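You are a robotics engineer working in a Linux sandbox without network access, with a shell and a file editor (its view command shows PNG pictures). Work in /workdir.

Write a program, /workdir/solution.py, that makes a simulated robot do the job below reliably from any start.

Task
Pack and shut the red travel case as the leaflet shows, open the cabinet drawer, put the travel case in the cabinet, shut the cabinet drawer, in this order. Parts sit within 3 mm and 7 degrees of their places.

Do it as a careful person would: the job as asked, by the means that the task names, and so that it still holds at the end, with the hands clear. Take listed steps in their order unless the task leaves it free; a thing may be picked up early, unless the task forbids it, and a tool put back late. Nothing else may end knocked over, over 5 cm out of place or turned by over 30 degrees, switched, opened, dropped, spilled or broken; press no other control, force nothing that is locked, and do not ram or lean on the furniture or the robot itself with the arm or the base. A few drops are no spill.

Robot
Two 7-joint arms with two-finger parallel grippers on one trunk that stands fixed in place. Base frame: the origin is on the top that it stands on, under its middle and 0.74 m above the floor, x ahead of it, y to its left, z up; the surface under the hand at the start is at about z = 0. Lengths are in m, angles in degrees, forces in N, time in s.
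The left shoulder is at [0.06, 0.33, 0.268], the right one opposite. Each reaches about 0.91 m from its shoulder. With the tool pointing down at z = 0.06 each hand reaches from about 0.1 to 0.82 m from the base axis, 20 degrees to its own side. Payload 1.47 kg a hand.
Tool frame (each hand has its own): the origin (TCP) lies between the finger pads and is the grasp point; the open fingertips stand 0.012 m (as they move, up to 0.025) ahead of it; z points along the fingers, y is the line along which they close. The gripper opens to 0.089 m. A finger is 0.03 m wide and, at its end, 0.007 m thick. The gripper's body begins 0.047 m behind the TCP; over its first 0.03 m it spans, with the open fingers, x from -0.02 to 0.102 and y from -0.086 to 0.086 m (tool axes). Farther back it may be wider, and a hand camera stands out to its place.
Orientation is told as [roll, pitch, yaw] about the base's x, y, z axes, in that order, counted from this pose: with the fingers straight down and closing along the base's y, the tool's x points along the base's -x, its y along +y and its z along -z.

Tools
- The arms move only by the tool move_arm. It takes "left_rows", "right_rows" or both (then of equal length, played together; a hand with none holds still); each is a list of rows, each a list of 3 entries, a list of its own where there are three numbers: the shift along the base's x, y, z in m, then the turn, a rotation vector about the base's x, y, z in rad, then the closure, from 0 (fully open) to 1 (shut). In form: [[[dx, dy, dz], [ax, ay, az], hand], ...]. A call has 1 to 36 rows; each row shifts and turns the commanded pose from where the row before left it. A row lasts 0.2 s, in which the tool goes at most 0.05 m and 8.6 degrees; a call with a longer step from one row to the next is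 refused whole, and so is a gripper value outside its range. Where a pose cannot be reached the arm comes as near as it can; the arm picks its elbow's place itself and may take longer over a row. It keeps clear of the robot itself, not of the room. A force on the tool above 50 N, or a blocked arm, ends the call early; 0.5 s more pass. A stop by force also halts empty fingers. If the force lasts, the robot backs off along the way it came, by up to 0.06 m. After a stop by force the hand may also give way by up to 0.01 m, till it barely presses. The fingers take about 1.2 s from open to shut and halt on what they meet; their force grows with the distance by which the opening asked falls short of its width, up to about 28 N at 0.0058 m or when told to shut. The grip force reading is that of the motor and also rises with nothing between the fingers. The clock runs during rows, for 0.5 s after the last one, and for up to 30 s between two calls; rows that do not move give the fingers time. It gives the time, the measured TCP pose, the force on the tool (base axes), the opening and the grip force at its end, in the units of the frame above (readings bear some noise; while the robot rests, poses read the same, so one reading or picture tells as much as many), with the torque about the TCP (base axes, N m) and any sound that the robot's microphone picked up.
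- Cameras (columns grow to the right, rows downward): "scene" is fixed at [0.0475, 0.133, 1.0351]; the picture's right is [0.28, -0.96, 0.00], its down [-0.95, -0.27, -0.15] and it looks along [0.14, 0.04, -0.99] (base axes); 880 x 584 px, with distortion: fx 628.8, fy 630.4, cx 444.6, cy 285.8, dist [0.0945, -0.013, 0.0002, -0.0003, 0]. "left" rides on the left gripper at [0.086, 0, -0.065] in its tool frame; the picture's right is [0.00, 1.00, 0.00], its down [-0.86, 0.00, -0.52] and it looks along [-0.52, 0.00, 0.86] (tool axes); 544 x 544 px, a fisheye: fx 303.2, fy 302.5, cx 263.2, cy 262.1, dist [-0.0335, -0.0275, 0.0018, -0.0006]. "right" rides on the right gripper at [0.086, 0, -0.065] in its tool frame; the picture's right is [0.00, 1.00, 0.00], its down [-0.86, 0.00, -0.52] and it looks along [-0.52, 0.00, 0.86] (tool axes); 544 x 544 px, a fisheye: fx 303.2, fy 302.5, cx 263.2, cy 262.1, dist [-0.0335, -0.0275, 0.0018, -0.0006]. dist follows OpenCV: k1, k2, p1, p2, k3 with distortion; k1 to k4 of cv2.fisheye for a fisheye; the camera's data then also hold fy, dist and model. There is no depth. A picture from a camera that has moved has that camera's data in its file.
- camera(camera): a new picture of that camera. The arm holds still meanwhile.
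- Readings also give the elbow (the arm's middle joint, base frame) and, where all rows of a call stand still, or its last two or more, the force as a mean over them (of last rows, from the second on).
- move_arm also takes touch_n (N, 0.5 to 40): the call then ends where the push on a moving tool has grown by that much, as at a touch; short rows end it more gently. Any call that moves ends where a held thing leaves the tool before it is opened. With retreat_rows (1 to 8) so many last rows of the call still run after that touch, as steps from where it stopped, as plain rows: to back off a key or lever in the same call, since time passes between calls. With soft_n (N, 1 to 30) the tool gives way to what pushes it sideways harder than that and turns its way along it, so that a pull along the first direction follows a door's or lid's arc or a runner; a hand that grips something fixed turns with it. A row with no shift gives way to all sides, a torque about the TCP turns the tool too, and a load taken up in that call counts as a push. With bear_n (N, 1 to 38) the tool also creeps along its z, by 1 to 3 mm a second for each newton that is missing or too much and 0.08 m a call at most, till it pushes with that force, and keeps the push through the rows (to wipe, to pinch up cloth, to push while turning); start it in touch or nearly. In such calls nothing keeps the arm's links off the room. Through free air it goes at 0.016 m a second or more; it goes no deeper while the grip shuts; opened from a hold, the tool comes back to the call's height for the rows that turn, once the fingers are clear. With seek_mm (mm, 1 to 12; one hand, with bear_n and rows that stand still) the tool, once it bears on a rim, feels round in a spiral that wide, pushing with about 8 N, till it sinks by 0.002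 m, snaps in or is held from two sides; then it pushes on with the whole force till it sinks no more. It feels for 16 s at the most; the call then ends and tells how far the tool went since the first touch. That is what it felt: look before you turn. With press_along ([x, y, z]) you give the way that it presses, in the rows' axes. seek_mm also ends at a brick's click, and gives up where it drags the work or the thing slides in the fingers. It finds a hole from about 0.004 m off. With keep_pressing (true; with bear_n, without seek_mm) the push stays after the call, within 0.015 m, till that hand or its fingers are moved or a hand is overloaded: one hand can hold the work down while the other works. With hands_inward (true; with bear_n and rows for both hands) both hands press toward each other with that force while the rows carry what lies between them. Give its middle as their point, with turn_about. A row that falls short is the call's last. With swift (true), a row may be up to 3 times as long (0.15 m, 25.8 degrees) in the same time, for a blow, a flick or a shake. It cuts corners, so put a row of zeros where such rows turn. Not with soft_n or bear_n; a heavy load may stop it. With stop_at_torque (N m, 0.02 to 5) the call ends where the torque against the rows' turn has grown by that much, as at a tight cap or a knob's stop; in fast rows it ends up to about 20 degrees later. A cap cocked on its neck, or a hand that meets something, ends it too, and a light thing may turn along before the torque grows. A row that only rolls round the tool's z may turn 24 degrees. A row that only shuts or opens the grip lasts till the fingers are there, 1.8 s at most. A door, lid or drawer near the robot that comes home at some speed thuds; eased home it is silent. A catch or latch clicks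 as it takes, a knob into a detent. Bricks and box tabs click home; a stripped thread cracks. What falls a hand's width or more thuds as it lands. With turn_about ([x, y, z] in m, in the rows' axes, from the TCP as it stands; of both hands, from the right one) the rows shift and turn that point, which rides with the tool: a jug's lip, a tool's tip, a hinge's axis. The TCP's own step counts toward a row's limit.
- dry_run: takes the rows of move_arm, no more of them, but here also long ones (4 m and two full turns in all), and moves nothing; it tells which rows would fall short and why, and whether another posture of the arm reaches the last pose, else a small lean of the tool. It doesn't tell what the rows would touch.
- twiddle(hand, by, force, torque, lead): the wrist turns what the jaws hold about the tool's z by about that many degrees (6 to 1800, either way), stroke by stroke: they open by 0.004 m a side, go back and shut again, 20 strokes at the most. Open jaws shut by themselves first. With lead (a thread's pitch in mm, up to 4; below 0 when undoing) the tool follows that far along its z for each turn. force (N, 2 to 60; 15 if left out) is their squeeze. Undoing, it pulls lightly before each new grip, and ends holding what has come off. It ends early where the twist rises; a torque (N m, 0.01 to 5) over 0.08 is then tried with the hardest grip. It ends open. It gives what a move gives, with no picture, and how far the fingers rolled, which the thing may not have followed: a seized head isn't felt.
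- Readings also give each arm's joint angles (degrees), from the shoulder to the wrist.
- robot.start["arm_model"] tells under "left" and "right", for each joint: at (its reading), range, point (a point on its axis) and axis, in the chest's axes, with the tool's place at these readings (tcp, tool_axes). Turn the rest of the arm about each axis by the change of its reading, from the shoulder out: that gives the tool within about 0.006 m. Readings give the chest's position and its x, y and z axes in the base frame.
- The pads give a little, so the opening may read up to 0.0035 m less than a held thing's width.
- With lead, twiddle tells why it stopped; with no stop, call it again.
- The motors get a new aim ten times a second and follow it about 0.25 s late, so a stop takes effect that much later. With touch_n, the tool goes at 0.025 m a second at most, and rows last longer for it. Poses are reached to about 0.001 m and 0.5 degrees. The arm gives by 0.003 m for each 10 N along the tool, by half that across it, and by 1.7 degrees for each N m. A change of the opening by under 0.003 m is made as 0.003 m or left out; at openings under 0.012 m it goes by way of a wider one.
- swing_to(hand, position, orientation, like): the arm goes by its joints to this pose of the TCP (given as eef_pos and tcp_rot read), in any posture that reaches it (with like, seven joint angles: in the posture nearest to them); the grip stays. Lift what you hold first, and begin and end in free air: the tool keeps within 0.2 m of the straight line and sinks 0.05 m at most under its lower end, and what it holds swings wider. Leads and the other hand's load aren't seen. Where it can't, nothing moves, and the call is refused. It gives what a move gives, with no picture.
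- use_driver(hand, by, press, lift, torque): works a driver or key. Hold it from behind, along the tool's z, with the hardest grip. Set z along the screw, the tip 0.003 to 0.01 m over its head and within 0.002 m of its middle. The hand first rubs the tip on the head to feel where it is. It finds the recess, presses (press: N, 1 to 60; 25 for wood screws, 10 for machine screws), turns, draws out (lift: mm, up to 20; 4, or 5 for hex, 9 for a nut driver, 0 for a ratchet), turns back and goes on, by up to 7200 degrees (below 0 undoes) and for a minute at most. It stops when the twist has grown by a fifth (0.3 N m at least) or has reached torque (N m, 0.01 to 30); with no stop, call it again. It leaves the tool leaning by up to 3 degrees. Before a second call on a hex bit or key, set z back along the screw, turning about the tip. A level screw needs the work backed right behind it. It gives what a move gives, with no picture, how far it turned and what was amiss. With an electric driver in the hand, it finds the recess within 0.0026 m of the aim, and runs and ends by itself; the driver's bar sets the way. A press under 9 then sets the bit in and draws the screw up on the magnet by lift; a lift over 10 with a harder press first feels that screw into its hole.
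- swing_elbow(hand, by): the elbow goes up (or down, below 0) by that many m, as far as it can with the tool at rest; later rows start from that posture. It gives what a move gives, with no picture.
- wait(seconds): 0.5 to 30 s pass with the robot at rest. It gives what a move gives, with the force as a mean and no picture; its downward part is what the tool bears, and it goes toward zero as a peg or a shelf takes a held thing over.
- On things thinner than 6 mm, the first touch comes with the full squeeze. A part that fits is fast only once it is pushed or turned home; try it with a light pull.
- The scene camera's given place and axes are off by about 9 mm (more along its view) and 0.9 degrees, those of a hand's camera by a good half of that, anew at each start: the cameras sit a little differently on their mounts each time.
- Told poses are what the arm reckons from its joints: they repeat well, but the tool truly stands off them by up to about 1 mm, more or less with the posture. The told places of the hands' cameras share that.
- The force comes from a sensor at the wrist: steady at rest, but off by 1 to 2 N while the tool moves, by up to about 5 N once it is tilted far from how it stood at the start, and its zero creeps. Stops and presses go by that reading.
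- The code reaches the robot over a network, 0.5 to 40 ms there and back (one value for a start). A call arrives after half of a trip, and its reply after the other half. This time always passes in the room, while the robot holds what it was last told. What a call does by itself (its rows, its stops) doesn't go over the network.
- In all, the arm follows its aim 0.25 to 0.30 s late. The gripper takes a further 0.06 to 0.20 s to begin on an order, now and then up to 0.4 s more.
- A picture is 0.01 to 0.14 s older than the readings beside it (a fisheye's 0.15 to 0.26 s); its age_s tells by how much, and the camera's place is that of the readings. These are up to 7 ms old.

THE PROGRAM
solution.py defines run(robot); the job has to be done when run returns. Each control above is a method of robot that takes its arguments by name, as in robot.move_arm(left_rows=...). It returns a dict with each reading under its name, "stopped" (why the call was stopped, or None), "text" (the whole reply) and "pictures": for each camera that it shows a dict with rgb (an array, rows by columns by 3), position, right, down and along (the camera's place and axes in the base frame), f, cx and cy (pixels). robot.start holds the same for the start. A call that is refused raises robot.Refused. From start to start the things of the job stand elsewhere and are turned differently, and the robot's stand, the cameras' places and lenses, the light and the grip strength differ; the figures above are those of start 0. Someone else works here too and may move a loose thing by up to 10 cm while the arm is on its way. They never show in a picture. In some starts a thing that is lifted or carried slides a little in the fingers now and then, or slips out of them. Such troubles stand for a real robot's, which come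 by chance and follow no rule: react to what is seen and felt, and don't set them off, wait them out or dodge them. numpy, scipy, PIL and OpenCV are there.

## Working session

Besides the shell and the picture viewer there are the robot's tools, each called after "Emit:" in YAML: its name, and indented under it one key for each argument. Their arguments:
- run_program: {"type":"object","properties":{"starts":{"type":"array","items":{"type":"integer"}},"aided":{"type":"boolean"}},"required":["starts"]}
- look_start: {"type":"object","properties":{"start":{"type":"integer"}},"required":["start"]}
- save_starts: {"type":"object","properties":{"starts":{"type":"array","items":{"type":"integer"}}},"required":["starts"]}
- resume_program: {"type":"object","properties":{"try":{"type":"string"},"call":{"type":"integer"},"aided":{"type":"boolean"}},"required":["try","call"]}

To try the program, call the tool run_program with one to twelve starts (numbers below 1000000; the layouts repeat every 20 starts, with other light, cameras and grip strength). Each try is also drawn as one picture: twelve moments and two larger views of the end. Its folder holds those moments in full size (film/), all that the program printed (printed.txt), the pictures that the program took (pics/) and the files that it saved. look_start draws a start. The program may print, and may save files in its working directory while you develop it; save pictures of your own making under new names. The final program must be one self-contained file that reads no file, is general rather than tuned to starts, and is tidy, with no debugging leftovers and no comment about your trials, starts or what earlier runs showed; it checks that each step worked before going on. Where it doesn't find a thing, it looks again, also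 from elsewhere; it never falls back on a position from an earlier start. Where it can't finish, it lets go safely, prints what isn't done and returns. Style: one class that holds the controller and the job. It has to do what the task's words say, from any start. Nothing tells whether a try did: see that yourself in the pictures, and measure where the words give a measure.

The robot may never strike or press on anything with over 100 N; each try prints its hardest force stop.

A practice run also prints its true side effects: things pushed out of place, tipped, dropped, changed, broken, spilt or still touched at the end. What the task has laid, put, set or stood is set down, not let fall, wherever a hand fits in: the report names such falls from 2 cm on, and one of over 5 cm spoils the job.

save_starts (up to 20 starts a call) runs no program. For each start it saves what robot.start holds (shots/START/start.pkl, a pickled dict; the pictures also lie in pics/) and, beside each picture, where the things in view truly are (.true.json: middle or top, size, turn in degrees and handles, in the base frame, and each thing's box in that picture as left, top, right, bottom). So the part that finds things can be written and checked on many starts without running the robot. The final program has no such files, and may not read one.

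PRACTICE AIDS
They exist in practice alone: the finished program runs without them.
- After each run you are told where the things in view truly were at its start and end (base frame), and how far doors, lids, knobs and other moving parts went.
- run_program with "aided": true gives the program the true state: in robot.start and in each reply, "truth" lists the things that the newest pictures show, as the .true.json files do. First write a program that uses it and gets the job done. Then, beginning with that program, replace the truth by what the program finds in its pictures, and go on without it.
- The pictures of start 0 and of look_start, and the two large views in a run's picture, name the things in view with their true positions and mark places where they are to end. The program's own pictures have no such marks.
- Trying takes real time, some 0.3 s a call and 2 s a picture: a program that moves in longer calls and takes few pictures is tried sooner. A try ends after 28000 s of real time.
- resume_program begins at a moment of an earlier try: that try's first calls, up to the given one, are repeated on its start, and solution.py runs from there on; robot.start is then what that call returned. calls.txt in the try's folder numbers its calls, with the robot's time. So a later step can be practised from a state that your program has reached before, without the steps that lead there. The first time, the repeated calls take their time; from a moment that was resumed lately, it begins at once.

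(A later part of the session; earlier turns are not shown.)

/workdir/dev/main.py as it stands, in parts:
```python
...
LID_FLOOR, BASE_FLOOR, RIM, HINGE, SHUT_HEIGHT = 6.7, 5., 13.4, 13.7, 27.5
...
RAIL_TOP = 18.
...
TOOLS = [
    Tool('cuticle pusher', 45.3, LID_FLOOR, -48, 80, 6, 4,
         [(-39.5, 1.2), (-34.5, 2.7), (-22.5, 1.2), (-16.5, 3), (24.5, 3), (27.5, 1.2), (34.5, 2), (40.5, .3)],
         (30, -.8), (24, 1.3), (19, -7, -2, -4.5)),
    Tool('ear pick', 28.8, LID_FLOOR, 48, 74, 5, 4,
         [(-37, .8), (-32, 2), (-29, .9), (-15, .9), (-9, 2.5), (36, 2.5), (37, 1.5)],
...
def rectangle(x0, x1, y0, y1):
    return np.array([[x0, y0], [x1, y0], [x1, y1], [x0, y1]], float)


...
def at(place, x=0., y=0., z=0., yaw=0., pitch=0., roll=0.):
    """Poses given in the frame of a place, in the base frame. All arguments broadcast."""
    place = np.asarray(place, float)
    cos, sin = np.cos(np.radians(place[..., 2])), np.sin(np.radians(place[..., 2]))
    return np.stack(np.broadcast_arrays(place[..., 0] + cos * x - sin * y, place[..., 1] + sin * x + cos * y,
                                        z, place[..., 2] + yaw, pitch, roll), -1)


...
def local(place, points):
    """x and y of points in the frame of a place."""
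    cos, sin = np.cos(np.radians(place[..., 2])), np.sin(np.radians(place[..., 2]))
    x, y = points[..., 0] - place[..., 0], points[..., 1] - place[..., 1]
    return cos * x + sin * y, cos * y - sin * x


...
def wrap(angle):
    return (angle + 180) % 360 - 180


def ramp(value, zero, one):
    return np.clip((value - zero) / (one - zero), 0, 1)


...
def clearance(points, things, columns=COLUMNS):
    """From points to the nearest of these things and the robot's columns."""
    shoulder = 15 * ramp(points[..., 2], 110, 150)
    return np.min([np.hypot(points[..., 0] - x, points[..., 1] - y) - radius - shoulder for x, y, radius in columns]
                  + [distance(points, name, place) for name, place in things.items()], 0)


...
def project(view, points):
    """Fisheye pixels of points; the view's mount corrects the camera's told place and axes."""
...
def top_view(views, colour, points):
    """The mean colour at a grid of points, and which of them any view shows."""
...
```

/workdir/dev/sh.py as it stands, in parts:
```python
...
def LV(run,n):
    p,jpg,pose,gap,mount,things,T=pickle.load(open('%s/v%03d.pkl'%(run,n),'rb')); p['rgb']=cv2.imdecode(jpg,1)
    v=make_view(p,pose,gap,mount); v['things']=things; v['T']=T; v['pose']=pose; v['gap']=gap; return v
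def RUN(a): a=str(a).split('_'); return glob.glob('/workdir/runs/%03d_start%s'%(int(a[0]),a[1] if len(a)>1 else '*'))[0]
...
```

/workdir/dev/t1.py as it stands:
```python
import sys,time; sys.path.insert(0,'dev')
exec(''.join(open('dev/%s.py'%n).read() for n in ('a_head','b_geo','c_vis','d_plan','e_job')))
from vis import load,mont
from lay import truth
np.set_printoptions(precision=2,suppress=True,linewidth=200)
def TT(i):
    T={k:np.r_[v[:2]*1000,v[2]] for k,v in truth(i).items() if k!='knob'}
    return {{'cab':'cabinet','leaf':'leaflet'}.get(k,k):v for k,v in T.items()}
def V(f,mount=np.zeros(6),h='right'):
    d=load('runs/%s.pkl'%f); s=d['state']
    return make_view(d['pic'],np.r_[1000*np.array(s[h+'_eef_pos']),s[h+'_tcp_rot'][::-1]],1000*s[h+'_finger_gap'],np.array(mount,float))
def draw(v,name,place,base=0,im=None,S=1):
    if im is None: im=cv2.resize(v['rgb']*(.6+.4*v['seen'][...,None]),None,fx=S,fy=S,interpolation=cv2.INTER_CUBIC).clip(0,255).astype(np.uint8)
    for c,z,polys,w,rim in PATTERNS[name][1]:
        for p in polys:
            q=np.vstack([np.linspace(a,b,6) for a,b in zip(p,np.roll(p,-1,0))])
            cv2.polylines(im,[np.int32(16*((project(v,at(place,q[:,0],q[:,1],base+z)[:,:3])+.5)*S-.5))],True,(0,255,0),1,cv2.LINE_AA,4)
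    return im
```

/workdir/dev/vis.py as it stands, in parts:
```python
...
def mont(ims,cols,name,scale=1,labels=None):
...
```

View /workdir/v/a.png

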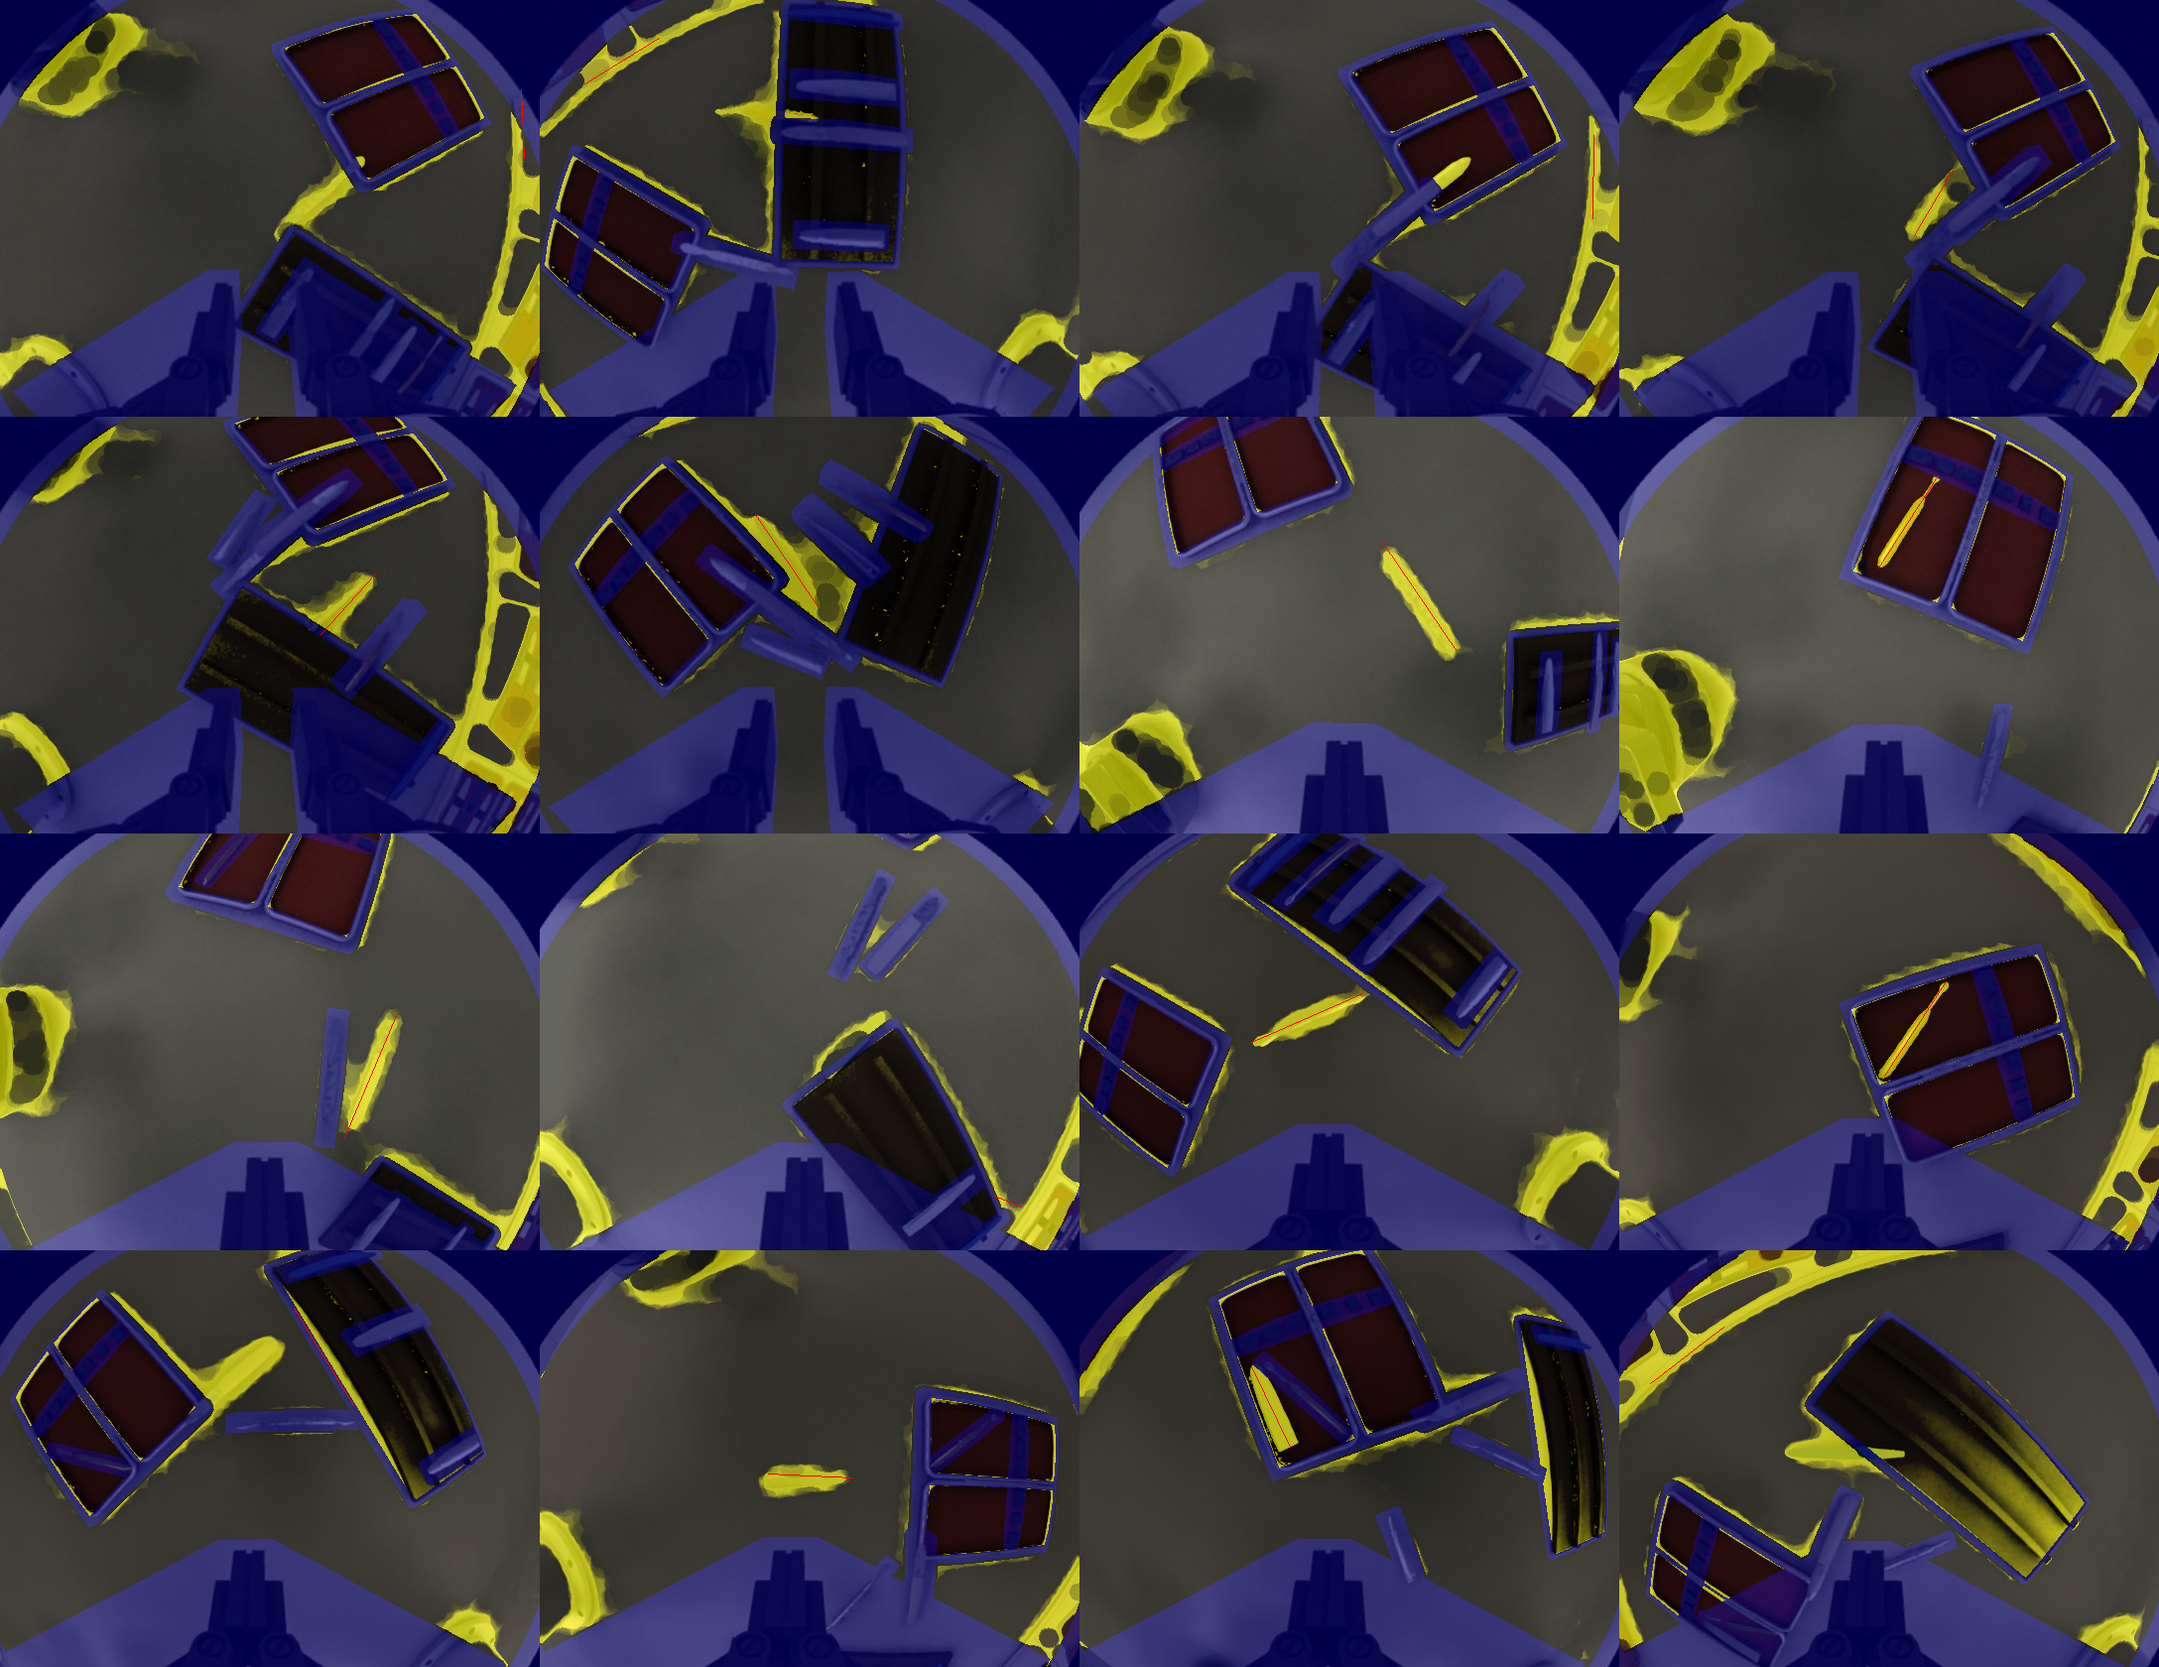

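```bash
cd /workdir && cat > dev/stray.py <<'E'
def hidden(view, place, x0, x1, y0, y1, low, high):
    """The pixels that a box covers."""
    corners, mask = rectangle(x0, x1, y0, y1), 0 * view['seen']
    x, y = np.linspace(corners, np.roll(corners, -1, 0), 12).T.transpose(0, 1, 2).reshape(2, -1)
    for z in np.linspace(low, high, 4):
        cv2.fillPoly(mask, [np.int32(project(view, at(place, x, y, z)[:, :3]).round())], 1)
    return mask


def relief(case, rest):
    """What a dropped tool can come to lie on, as boxes (place, x0, x1, y0, y1, low, high)."""
    return ([(case, -70, 70, -57, 0, 0, BASE_FLOOR), (case, -70, 70, 0, 57, 0, LID_FLOOR), (rest, -40, 40, -100, 100, 0, 6)]
            + [(rest, x - 3, x + 3, -100, 100, 0, RAIL_TOP) for x in (-17.5, 17.5)]
            + [(case, x - 2, x + 2, -56, 56, 0, RIM) for x in (-68.5, 68.5)]
            + [(case, -69, 69, y - half, y + half, 0, RIM) for y, half in ((-55.5, 2), (0, 3), (55.5, 2))])


def ground(points, boxes):
    """The height of what lies under points."""
    heights = []
    for place, x0, x1, y0, y1, _, high in boxes:
        x, y = local(place, points)
        heights.append(high * ((x0 < x) & (x < x1) & (y0 < y) & (y < y1)))
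    return np.max(heights, 0)


def settled(places, length, boxes):
    """The height of the middle and the rise per mm of rods that lie on boxes."""
    x = np.linspace(2, length / 2, 11)
    before, behind = (ground(at(places[:, None], side * x), boxes) for side in (-1, 1))
    rise = (behind[:, None] - before[..., None]) / (x + x[:, None])
    middle = (before[..., None] + rise * x[:, None]).reshape(len(places), -1)
    return middle.max(1), rise.reshape(middle.shape)[np.arange(len(places)), middle.argmax(1)]


def oddities(view, case, rest, known):
    """A view in which 'light' is whatever belongs neither to the table, the case or the rest, nor
    to the known boxes. On the bare table, steel shows only by its edges."""
    board, inner = (hidden(view, rest, -x, x, -60 - x, 60 + x, 0, 6) for x in (43, 37))
    shell = hidden(view, case, -72, 72, -60, 60, 0, RIM)
    lining = sum(hidden(view, case, -65, 65, 5.5 * side, 52 * side, RIM, RIM) for side in (1, -1))
    free = view['seen'] * (1 - np.max([hidden(view, *box) for box in known], 0))
    table = free * (1 - board) * (1 - shell)
    image = np.log(view['rgb'] + 8.)
    detail = abs(cv2.GaussianBlur(image, (0, 0), 1.2) - cv2.GaussianBlur(image, (0, 0), 2.5)).max(2)
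    grain = np.median(detail[table > 0])
    edges = np.float32(cv2.erode(table, np.ones((5, 5))) * ramp(detail, 2 * grain + .002, 3 * grain + .01))
    disc = partial(cv2.getStructuringElement, cv2.MORPH_ELLIPSE)
    filled = cv2.erode(cv2.dilate(edges, disc((15, 15))), disc((21, 21)))
    light = table * filled + inner * np.maximum(view['brass'], view['light'] * (1 - view['brown'])) + lining * (1 - view['red'])
    return {**view, 'seen': free * np.minimum(table + inner + lining, 1), 'light': light}


def find_stray(views, tool, centre, reach, boxes, things):
    """The best fit of a tool to what the views show as odd, as (x, y, yaw, z, rise), and its score."""
    across, heights = np.arange(-reach - 45, reach + 46), np.arange(2, 33, 2)
    points = np.stack(np.meshgrid(centre[0] + across, centre[1] + across, heights, indexing='ij'), -1)
    evidence = 0
    for view in views:
        odd, seen = top_view([view], 'light', points.reshape(len(across), -1, 3))
        evidence += (odd - .3 * seen).reshape(points.shape[:3]) / len(views)
    evidence[clearance(points[..., 0, :], things) < 30] = -1
    x = np.linspace(-.47, .47, 16) * tool.length
    half, ends = np.interp(x, *np.array(tool.profile).T), tool.length / 2 + np.array([4, 8])
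    inside = np.r_[x, x], np.r_[half, -half] / 2
    outside = np.r_[x, x, ends, ends, -ends, -ends], np.r_[half + 3, -half - 3, np.zeros(8)]

    def evidence_at(lies, x, y):
        samples = at(lies[:, None], x / np.hypot(1, lies[:, 4:]), y, lies[:, 3:4] + x * lies[:, 4:] + tool.height / 2)
        return map_coordinates(evidence, ((samples[..., :3] - points[0, 0, 0]) / [1, 1, 2]).T, order=1, mode='nearest')

    chance = np.random.default_rng(0)
    odds = np.maximum(evidence.ravel(), 1e-3) ** 2
    places = np.c_[chance.choice(points.reshape(-1, 3), 20000, p=odds / odds.sum())[:, :2], chance.uniform(-180, 180, 20000)]
    for spread in np.geomspace(4, .4, 7):
        lies = np.c_[places, *settled(places, tool.length, boxes)]
        scores = evidence_at(lies, *inside).mean(0) - evidence_at(lies, *outside).clip(0).mean(0)
        best = places[np.argsort(-scores)[:100]]
        places = np.vstack([best, best.repeat(30, 0) + chance.normal(0, spread, (3000, 3))])
    return lies[scores.argmax()], scores.max()
E
cat > dev/t7.py <<'E'
exec(open('/workdir/dev/sh.py').read().split("if __name__")[0]); exec(open('dev/stray.py').read())
cases=[(52,i,[3*i+2,3*i+3]) for i in range(6)]+[(53,i,[6*i+4,6*i+5,6*i+6]) for i in range(4)]+[(54,i,[6*i+4,6*i+5,6*i+6]) for i in range(6)]
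ims=[]
for run,i,ns in cases:
    vs=[LV(RUN(run),n) for n in ns]; T=vs[-1]['T']; th=vs[-1]['things']; tool=TOOLS[i]
    g=lambda t:[v for k,v in T.items() if k.endswith(t.name)][0]
    P=lambda v:np.r_[1000*np.array(v['centre'][:2]),v['yaw']]
    known=[(th['case'],-28,-15.5,-54,54,5,11)]; oth=[]
    for t in TOOLS:
        if t is not tool:
            try: v=g(t); oth.append((P(v),-t.length/2-3,t.length/2+3,-t.width/2-3,t.width/2+3,*(1000*np.array(v['foot_top_z']))))
            except IndexError: pass
    t0=time.time(); os_=[oddities(v,th['case'],th['rest'],known+oth) for v in vs]
    tv=g(tool); c=P(tv)+[25,-20,0]; bx=relief(th['case'],th['rest'])+known; tg={k:v for k,v in th.items() if k in('leaflet','cabinet')}
    lie,s=find_stray(os_,tool,c,90,bx,tg)
    me=(P(tv),-tool.length/2-6,tool.length/2+6,-tool.width/2-6,tool.width/2+6,*(1000*np.array(tv['foot_top_z'])))
    _,s0=find_stray([oddities(v,th['case'],th['rest'],known+oth+[me]) for v in vs],tool,c,90,bx,tg)
    print(run,tool.name,'score %.2f (without %.2f)'%(s,s0),'err',np.r_[local(P(tv),lie),wrap(lie[2]-tv['yaw']),lie[3]+tool.height/2-1000*tv['centre'][2]].round(1),'slope %.0f'%np.degrees(lie[4]),'tilt',tv['tilt'],'%.1fs'%(time.time()-t0))
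    o=os_[0]; im=np.uint8(np.dstack([o['light']*o['seen']*255,o['light']*o['seen']*255,(1-o['seen'])*120])*.6+.4*o['rgb'])
    e=at(lie,np.array([-.5,.5])*tool.length,0,lie[3]+2+np.array([-.5,.5])*tool.length*lie[4])[:,:3]
    a,b=np.int32(project(o,e)); cv2.line(im,tuple(a),tuple(b),(255,0,0)); ims.append(cv2.resize(im[:400],None,fx=.8,fy=.8,interpolation=cv2.INTER_AREA))
mont(ims,4,'v/a.png')
E
python dev/t7.py
```

```text
52 cuticle pusher score 0.31 (without 0.00) err [ 0.1 -0.2 -0.3  2.4] slope -11 tilt 169 3.5s
52 ear pick score 0.38 (without 0.03) err [  5.6   0.7 178.8   0.9] slope -15 tilt 15 3.7s
52 nail file score 0.26 (without 0.11) err [-4.6  1.   1.5 -2.4] slope 8 tilt 11 3.8s
52 fingernail clipper score 0.63 (without 0.12) err [ 2.1 -0.7 -0.4  0.5] slope 0 tilt 0 4.9s
52 toenail clipper score 0.44 (without 0.00) err [ 2.4  1.7  3.3 -2.2] slope 6 tilt 85 3.6s
52 tweezers score 0.49 (without 0.05) err [  5.1   2.4 178.2  -0.5] slope 0 tilt 0 3.6s
53 cuticle pusher score 0.33 (without 0.20) err [-1.2  1.4  0.9  0. ] slope 0 tilt 180 4.4s
53 ear pick score 0.62 (without 0.08) err [2.3 0.1 0.  0. ] slope 0 tilt 0 4.3s
53 nail file score 0.23 (without 0.07) err [  4.8   0.2 178.7   0. ] slope 0 tilt 180 4.4s
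53 fingernail clipper score 0.00 (without 0.00) err [ 70.4 145.6  70.8   8.5] slope 0 tilt 174 4.6s
54 cuticle pusher score 0.53 (without 0.00) err [2.4 0.5 0.4 0. ] slope 0 tilt 0 3.9s
54 ear pick score 0.51 (without 0.03) err [ 1.3 -0.1  0.4  0. ] slope 0 tilt 0 4.1s
54 nail file score 0.26 (without 0.04) err [ 0.7 -2.9 -0.4 -0.2] slope -11 tilt 12 4.3s
54 fingernail clipper score 0.37 (without 0.01) err [1.5 0.  1.  0.5] slope 0 tilt 0 4.2s
54 toenail clipper score 0.61 (without 0.01) err [ 2.2 -0.  -0.6  2.5] slope 0 tilt 175 3.8s
54 tweezers score 0.45 (without 0.00) err [ 0.5  1.4 -0.3 -1.8] slope 5 tilt 12 4.1s
```

View /workdir/v/a.png

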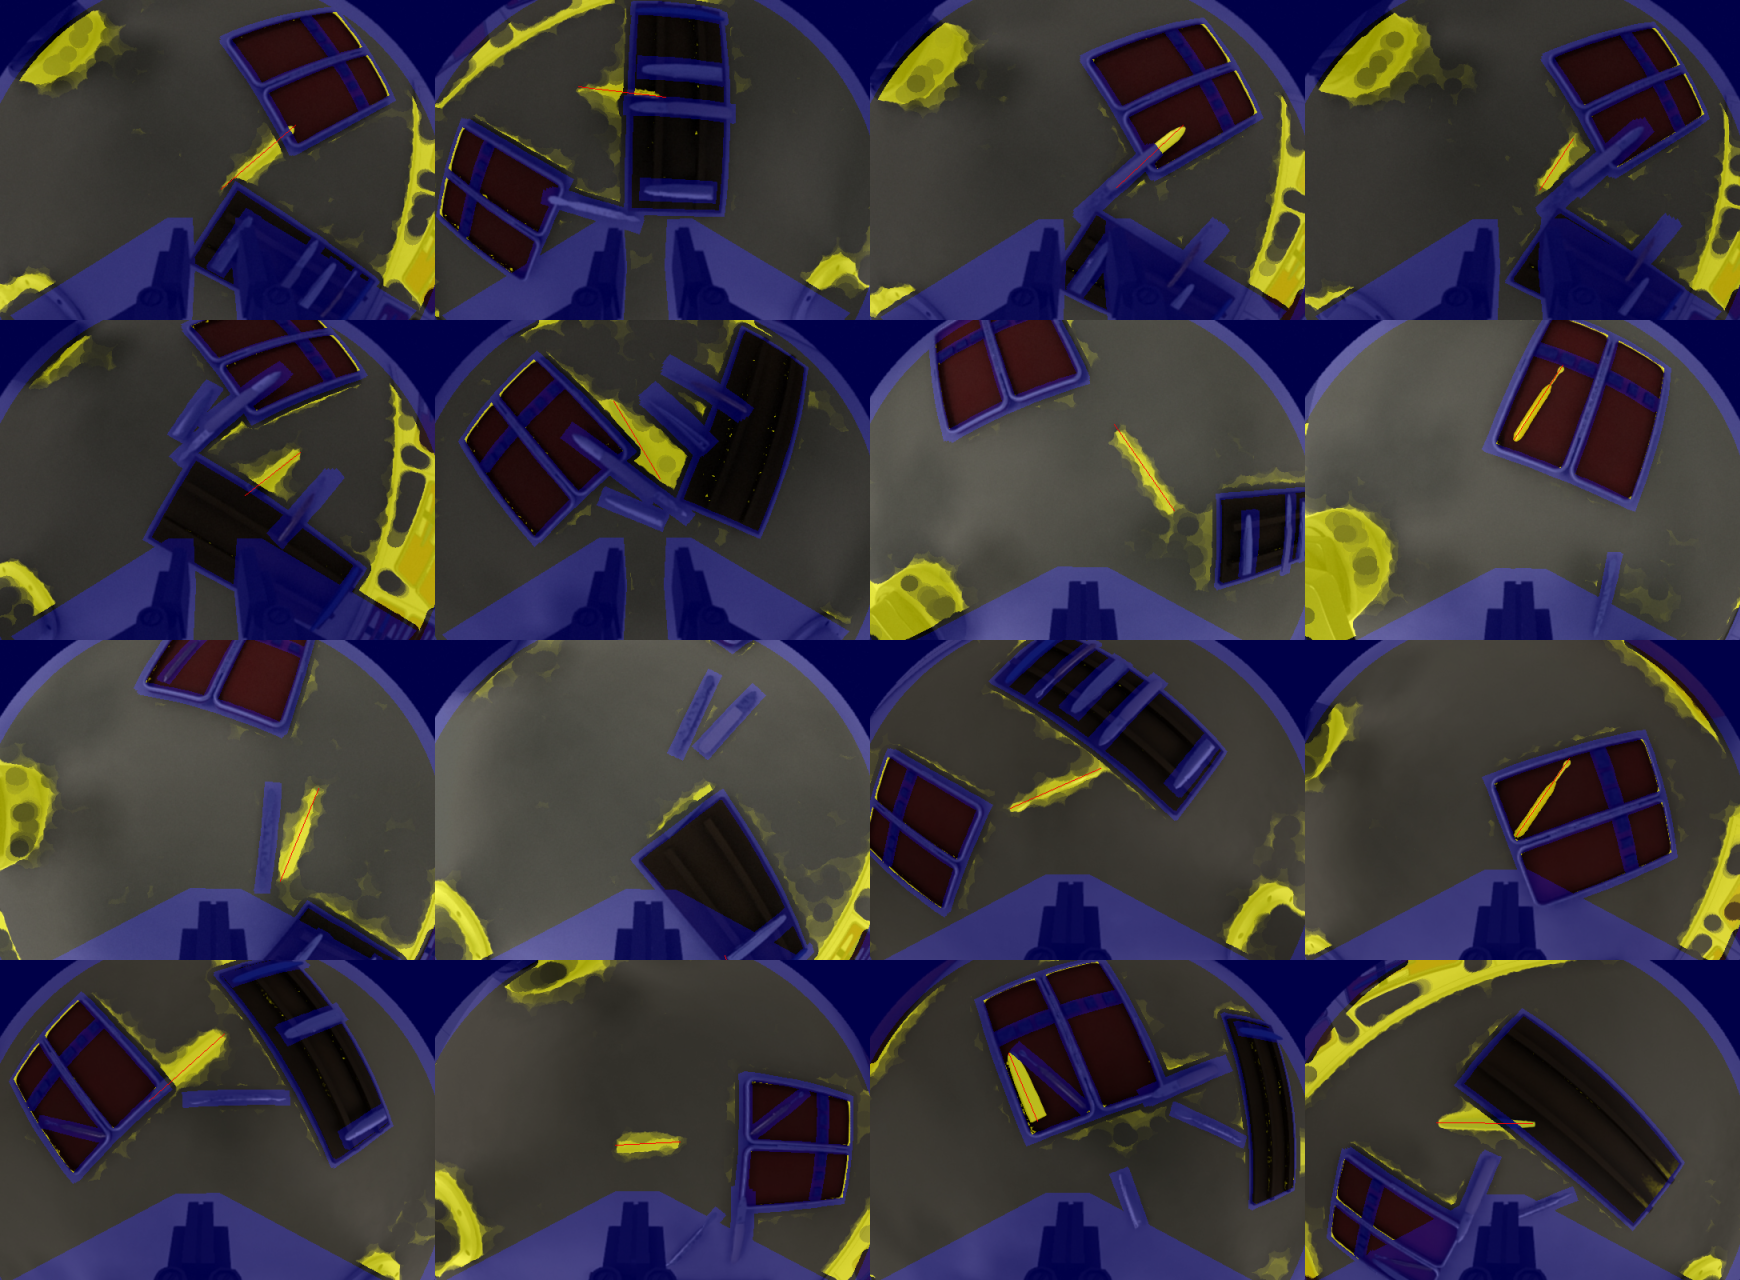

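```bash
cd /workdir && ls dev && wc -l dev/a_head.py dev/b_geo.py dev/c_vis.py dev/d_plan.py dev/e_job.py dev/stray.py && cat dev/a_head.py dev/b_geo.py
```

```text
a_head.py
b_geo.py
base.py
c_vis.py
col.py
d_plan.py
e1.py
e10.py
e11.py
e12.py
e13.py
e14.py
e15.py
e16.py
e2.py
e3.py
e4.py
e5.py
e6.py
e7.py
e8.py
e9.py
e_job.py
extra.py
fit1.py
fk.py
inh.py
lay.py
lg.sh
lies.py
main.py
mk.sh
pk.sh
plan0.py
plan1.py
rs.py
sh.py
shim.py
stray.py
sub.py
t1.py
t2.py
t3.py
t4.py
t5.py
t6.py
t7.py
t8.py
two.py
vis.py
x_drop.py
x_pics.py
  122 dev/a_head.py
  158 dev/b_geo.py
  159 dev/c_vis.py
  124 dev/d_plan.py
  754 dev/e_job.py
   80 dev/stray.py
 1397 total
"""Pack the manicure set, shut its travel case and put the case away in the cabinet drawer.

Lengths are in mm and angles in degrees. A place is (x, y, yaw) on the table. A pose is
(x, y, z, yaw, pitch, roll) of a TCP: with all angles zero the fingers point down and the hand's
camera is on the side of the robot; a positive pitch raises the camera.
"""
from collections import namedtuple
from contextlib import contextmanager, suppress
from functools import partial
from itertools import product

import cv2
import numpy as np
from scipy.ndimage import gaussian_filter1d, map_coordinates
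from scipy.optimize import least_squares
from scipy.spatial.transform import Rotation

Setback = RuntimeError

# ---------------------------------------------------------------------------------- the robot

SHOULDER = {'left': np.array([60., 330, 268]), 'right': np.array([60., -330, 268])}
OTHER = {'left': 'right', 'right': 'left'}
SIDE = {'left': 1, 'right': -1}
PARK = {'left': np.array([245., 680, 210, -118, 0, 0]), 'right': np.array([210., -610, 300, 118, 0, 0])}
LOOKOUTS = [('right', 300, -170), ('left', 300, 250), ('right', 330, -400), ('left', 330, 470),
            ('right', 240, -60), ('left', 240, 100)]
COLUMNS = [(60, 330, 62), (60, -330, 62), (10, 0, 55)]  # x, y, radius
HAND_BALLS = np.array([[0, 0, 8, 17], [0, 42, -66, 30], [0, -42, -66, 30], [50, 0, -62, 24], [86, 0, -65, 21],
                       [0, 0, -120, 42], [0, 0, -180, 46], [0, 0, -247, 50]], float)  # x, y, z, radius
CAMERA = np.array([86., 0, -65])
SIGHT = np.array([-.309, 0, .951])  # the line of sight through the picture's free part
FULL_GAP = 88.8
FINGER = 7.  # thickness at the tip

# --------------------------------------------------------------------------------- the things

# The case's frame lies on the middle of its hinge, with y toward the lid. As the leaflet shows,
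# each tool ends centred under the loop of its lane with its tip toward -x, the lid's tools first.
LOOP_X, LOOP_MOUTH = -22., -16.5
LID_FLOOR, BASE_FLOOR, RIM, HINGE, SHUT_HEIGHT = 6.7, 5., 13.4, 13.7, 27.5
HALF = 29.  # from the hinge to the middle of the shut case
RAIL_TOP = 18.
DRAWER_TRAVEL, DRAWER_FLOOR = 135., 23.5
BODY_PITCHES = (0, 12, 25)  # of a grip across the shut case

# lane: y in the case; berth: y on the rest; profile: (x, half width) from the tip to the rear;
# grip and heel: x and height at which the fingertips hold and push the tool; feed: depth in the
# loop, first and last pitch and skew with which it is laid, so that the fingers clear the walls.
Tool = namedtuple('Tool', 'name lane floor berth length width height profile grip heel feed')
TOOLS = [
    Tool('cuticle pusher', 45.3, LID_FLOOR, -48, 80, 6, 4,
         [(-39.5, 1.2), (-34.5, 2.7), (-22.5, 1.2), (-16.5, 3), (24.5, 3), (27.5, 1.2), (34.5, 2), (40.5, .3)],
         (30, -.8), (24, 1.3), (19, -7, -2, -4.5)),
    Tool('ear pick', 28.8, LID_FLOOR, 48, 74, 5, 4,
         [(-37, .8), (-32, 2), (-29, .9), (-15, .9), (-9, 2.5), (36, 2.5), (37, 1.5)],
         (37.5, -1.8), (37, .5), (21, -7, -2.5, 0)),
    Tool('nail file', 12.3, LID_FLOOR, -16, 80, 9, 4,
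         [(-40, .3), (-32, 3), (-25, 4), (-10, 4.4), (35, 4.6), (40, 2)],
         (41, -1), (39.5, .5), (20, -7.5, -2.5, 5)),
    Tool('fingernail clipper', -12.3, BASE_FLOOR, -80, 52, 10, 7,
         [(-26, 1.5), (-20, 3.2), (-10, 4.6), (0, 5), (26, 5)],
         (30, 2.7), (26, .8), (5, -10, -10, 0)),
    Tool('toenail clipper', -45.3, BASE_FLOOR, 16, 62, 12, 7,
         [(-31, 2), (-23, 4), (-12, 5.5), (0, 6), (31, 6)],
         (35, 2.7), (31, .8), (5, -8, -8, 0)),
    Tool('tweezers', -28.8, BASE_FLOOR, 80, 78, 8, 5,
         [(-38, 1.8), (-29, 3.3), (-19, 4.1), (16, 4.1), (40, 1.3)],
         (22, -.6), (39, .5), (14, -6, -2, 0)),
]

# Boxes for keeping clear of things: half length along x, lowest y, highest y, top.
SOLIDS = {'case': [(70, -57, 57, 15)], 'shut case': [(70, -29, 29, 28)], 'rest': [(40, -100, 100, 25)],
          'cabinet': [(129, -94, 94, 92)], 'drawer': [(121, -89, 60, 77), (11, -118, -89, 55)]}


def rectangle(x0, x1, y0, y1):
    return np.array([[x0, y0], [x1, y0], [x1, y1], [x0, y1]], float)


def outline(corners, low, high, facing=1):
    """Stations (x, y, normal x, normal y, low z, high z) on the sides of a polygon."""
    stations = []
    for a, b in zip(corners, np.roll(corners, -1, 0)):
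        length = np.linalg.norm(b - a)
        x, y = (b - a) / length
        stations += [[*(a + s * np.array([x, y])), facing * y, -facing * x, low, high]
                     for s in np.linspace(9, length - 9, 20 if length > 100 else 12)]
    return np.array(stations)


def leaflet_strip(up, columns, half, weight):
    """A level strip of the leaflet's leaning face, that far up from its lower edge."""
    y = .47 * up - 96.5
    return Layer('pink', .88 * up, [rectangle(x - half, x + half, y - 5, y + 5) for x in columns], weight, 0)


# How things look from above: the cell of the finest search and layers of colour. A layer with a
# rim also asks that its colour ends at its polygons.
Layer = namedtuple('Layer', 'colour height polygons weight rim')
HALVES = [rectangle(-67.4, 67.4, 3.15, 54.2), rectangle(-67.4, 67.4, -54.2, -3.15)]
CABINET_TOP = rectangle(-126, 126, -91.5, 91.5)
PATTERNS = {
    'case': (1, [Layer('red', 11, HALVES, 1, 10), Layer('black', 10, [rectangle(-27, -17, -52, 52)], .3, 0)]),
    'shut case': (1, [Layer('red', 22, [rectangle(-69, 69, -27.5, 27.5)], 1, 10)]),
    'rest': (1, [Layer('brown', 6, [rectangle(-40, 40, -100, 100)], 1, 10),
                 Layer('blue', 22, [rectangle(-36, 36, 77, 83)], .3, 0)]),
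    'cabinet': (2, [Layer('orange', 92, [CABINET_TOP], 1, 25)]),
    'drawer': (.5, [Layer('warm', 73, [rectangle(-110, 110, 0, 6)], 1, 0),
                    Layer('warm', 73, [rectangle(-110, 110, -6, 0)], -1, 0)]),
    'knob': (.5, [Layer('brass', 44, [rectangle(-11, 11, -6, 6)], 1, 4)]),
    'leaflet': (2, [leaflet_strip(up, (-133, 0, 133), 45, .25) for up in (48, 95, 172, 205)]
                + [leaflet_strip(up, (0,), 200, -.3) for up in (8, 137)]
                + [leaflet_strip(up, (-200, -67, 67, 200), 8, -.3) for up in (72, 190)]),
}
PATTERNS.update({tool.name: (.4, [Layer('light', .7 * tool.height, [
    np.array(tool.profile + [(x, -y) for x, y in tool.profile[::-1]], float)], 1, 2)]) for tool in TOOLS})

# Sharp edges for exact fits: the colour that ends at them, and their stations.
EDGES = {'case': ('green', np.vstack([outline(half, 11.7, RIM, -1) for half in HALVES])),
         'cabinet': ('orange', np.array([s for s in outline(CABINET_TOP, 86, 92) if s[1] < 30]))}


# ----------------------------------------------------------------------------------- geometry

def at(place, x=0., y=0., z=0., yaw=0., pitch=0., roll=0.):
    """Poses given in the frame of a place, in the base frame. All arguments broadcast."""
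    place = np.asarray(place, float)
    cos, sin = np.cos(np.radians(place[..., 2])), np.sin(np.radians(place[..., 2]))
    return np.stack(np.broadcast_arrays(place[..., 0] + cos * x - sin * y, place[..., 1] + sin * x + cos * y,
                                        z, place[..., 2] + yaw, pitch, roll), -1)


def shifted(place, x=0., y=0., yaw=0.):
    return at(place, x, y, 0., yaw)[..., [0, 1, 3]]


def local(place, points):
    """x and y of points in the frame of a place."""
    cos, sin = np.cos(np.radians(place[..., 2])), np.sin(np.radians(place[..., 2]))
    x, y = points[..., 0] - place[..., 0], points[..., 1] - place[..., 1]
    return cos * x + sin * y, cos * y - sin * x


def axes(pose):
    turn = Rotation.from_euler('ZYX', pose[..., 3:].reshape(-1, 3), degrees=True)
    return (turn.as_matrix() * [-1, 1, -1]).reshape(pose.shape[:-1] + (3, 3))


def by(pose, point):
    """The pose that brings this point of the tool frame to where `pose` has the TCP."""
    return np.concatenate([pose[..., :3] - axes(pose) @ np.asarray(point, float), pose[..., 3:]], -1)


def raised(pose, height):
    return pose + np.multiply.outer(height, [0, 0, 1, 0, 0, 0])


def wrap(angle):
    return (angle + 180) % 360 - 180


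def ramp(value, zero, one):
    return np.clip((value - zero) / (one - zero), 0, 1)


def dot(a, b):
    return (a * b).sum(-1)


def unit(vector):
    return vector / (np.linalg.norm(vector, axis=-1, keepdims=True) + 1e-9)


def grid(*values):
    """All combinations of the values, one array for each argument."""
    return np.array(list(product(*values)), float).T


def fingertip(gap):
    """How far the fingertips stand ahead of the TCP."""
    return 25.2 - (gap - 18) ** 2 / 390


def footprint(name, place):
    """Points on the table around a thing."""
    half, y0, y1, _ = SOLIDS[name][0]
    x, y = grid(np.linspace(-half, half, 4), np.linspace(y0, y1, 4))
    return at(np.asarray(place)[..., None, :], x, y)[..., :3]


def distance(points, name, place):
    """From points to a thing; below zero inside it."""
    x, y = local(place, points)
    z = points[..., 2] + 0 * x
    if name == 'leaflet':
        return np.max([abs(x) - 210, z - 265, .47 * z - .88 * (y + 97)], 0)
    sides = np.array([[abs(x) - half, np.maximum(y0 - y, y - y1), z - top] for half, y0, y1, top in SOLIDS[name]])
    return (np.linalg.norm(np.maximum(sides, 0), axis=1) + np.minimum(sides.max(1), 0)).min(0)


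def clearance(points, things, columns=COLUMNS):
    """From points to the nearest of these things and the robot's columns."""
    shoulder = 15 * ramp(points[..., 2], 110, 150)
    return np.min([np.hypot(points[..., 0] - x, points[..., 1] - y) - radius - shoulder for x, y, radius in columns]
                  + [distance(points, name, place) for name, place in things.items()], 0)


def hand_balls(pose, load=()):
    """Centres and radii of balls that cover a hand and the points that it holds (tool frame)."""
    balls = np.array([*HAND_BALLS, *([*point, 0] for point in load)])
    return pose[..., None, :3] + np.einsum('...ij,kj->...ki', axes(pose), balls[:, :3]), balls[:, 3]


def hand_clearance(pose, things, load=(), columns=()):
    """From a hand to the nearest thing or column."""
    centres, radii = hand_balls(pose, load)
    return (clearance(centres, things, columns) - radii).min(-1)


def hands_apart(poses, other):
    (centres, radii), (others, _) = hand_balls(poses), hand_balls(other)
    return (np.linalg.norm(centres[..., None, :] - others, axis=-1) - radii[:, None] - radii).min((-1, -2))


def posture(hand, pose):
    """With the elbow up: the wrist from the shoulder, the wrist's bend, and the last joint's angle."""
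    frame = axes(pose)
    ahead = frame[..., 2]
    flange = pose[..., :3] - 246.7 * ahead - SHOULDER[hand]
    forearm = flange * [1, 1, 0]
    for _ in range(5):
        outward = unit(forearm - dot(forearm, ahead)[..., None] * ahead)
        wrist = flange - 76 * outward
        span = np.linalg.norm(wrist, axis=-1, keepdims=True)
        rise = np.arcsin(unit(wrist)[..., 2:]) + np.arccos(np.clip((span ** 2 - 34786) / (595.4 * span), -1, 1))
        elbow = 297.7 * (np.cos(rise) * unit(wrist * [1, 1, 0]) + np.sin(rise) * [0, 0, 1])
        forearm = unit(wrist - elbow) - [0, 0, .2]
    bend = np.arccos(np.clip(dot(unit(forearm), ahead), -1, 1))
    twist = np.arctan2(-dot(outward, frame[..., 1]), dot(outward, frame[..., 0]))
    return wrist, np.degrees(bend), np.degrees(twist)


def room(hand, pose, things, load=()):
    """The least margin of a pose to the arm's limits, to the rest of the robot and to things."""
    wrist, bend, twist = posture(hand, pose)
    span = np.linalg.norm(wrist, axis=-1)
    columns = COLUMNS + [(*SHOULDER[OTHER[hand]][:2], 77)]
    return np.min([span - 140, 635 - span, 2 * (bend - 10), 2 * (165 - bend), 2 * (172 - abs(twist)),
                   hand_clearance(pose, things, load, columns),
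                   clearance(wrist + SHOULDER[hand], things, columns) - 52], 0)


def bearing(hand, points):
    return np.degrees(np.arctan2(points[..., 1] - SHOULDER[hand][1], points[..., 0] - SHOULDER[hand][0]))


def winding(hand, pose):
    """A pose's angles with the yaw told from the shoulder, on the branch that the last joint takes."""
    twist = posture(hand, pose)[2]
    return np.r_[twist + wrap(bearing(hand, pose) - pose[3] - 180 - twist), pose[4:]]


def routes(hand, start, goal):
    """Ways that rise from one pose, go level and sink to another, with their costs: dearer if they
    go higher or lower than the higher end, are bowed, or turn first or last instead of on the way."""
    first, last = winding(hand, start), winding(hand, goal)
    way = goal[:2] - start[:2]
    steps = np.linspace(0, 1, int(max(np.linalg.norm(way) / 40, abs(last - first).max() / 7.5)) + 2)[:, None]
    timings = [(steps, steps, 0), (np.vstack([0 * steps, steps]), np.vstack([steps, 1 + 0 * steps]), 2),
               (np.vstack([steps, 1 + 0 * steps]), np.vstack([0 * steps, steps]), 2)]
    low, high = sorted((start[2], goal[2]))
    heights = np.r_[high + np.array([0, 15, 35, 70, 120, 190, 270]), np.arange(low, high - 30, 50)]
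    for height, bow, (gone, turned, cost) in product(heights, (0, 100, -100), timings):
        points = start[:2] + gone * way + bow * np.sin(np.pi * gone) * unit(way[::-1] * [-1, 1])
        angles = first + turned * (last - first)
        angles[:, 0] = bearing(hand, points) - angles[:, 0] - 180
        up, down = (raised(end, np.arange(45, height - end[2], 45)) for end in (start, goal))
        yield (np.vstack([up, np.c_[points, np.full(len(points), height), angles], down[::-1]]),
               cost + abs(height - high) / 40 + abs(bow) / 30)
```

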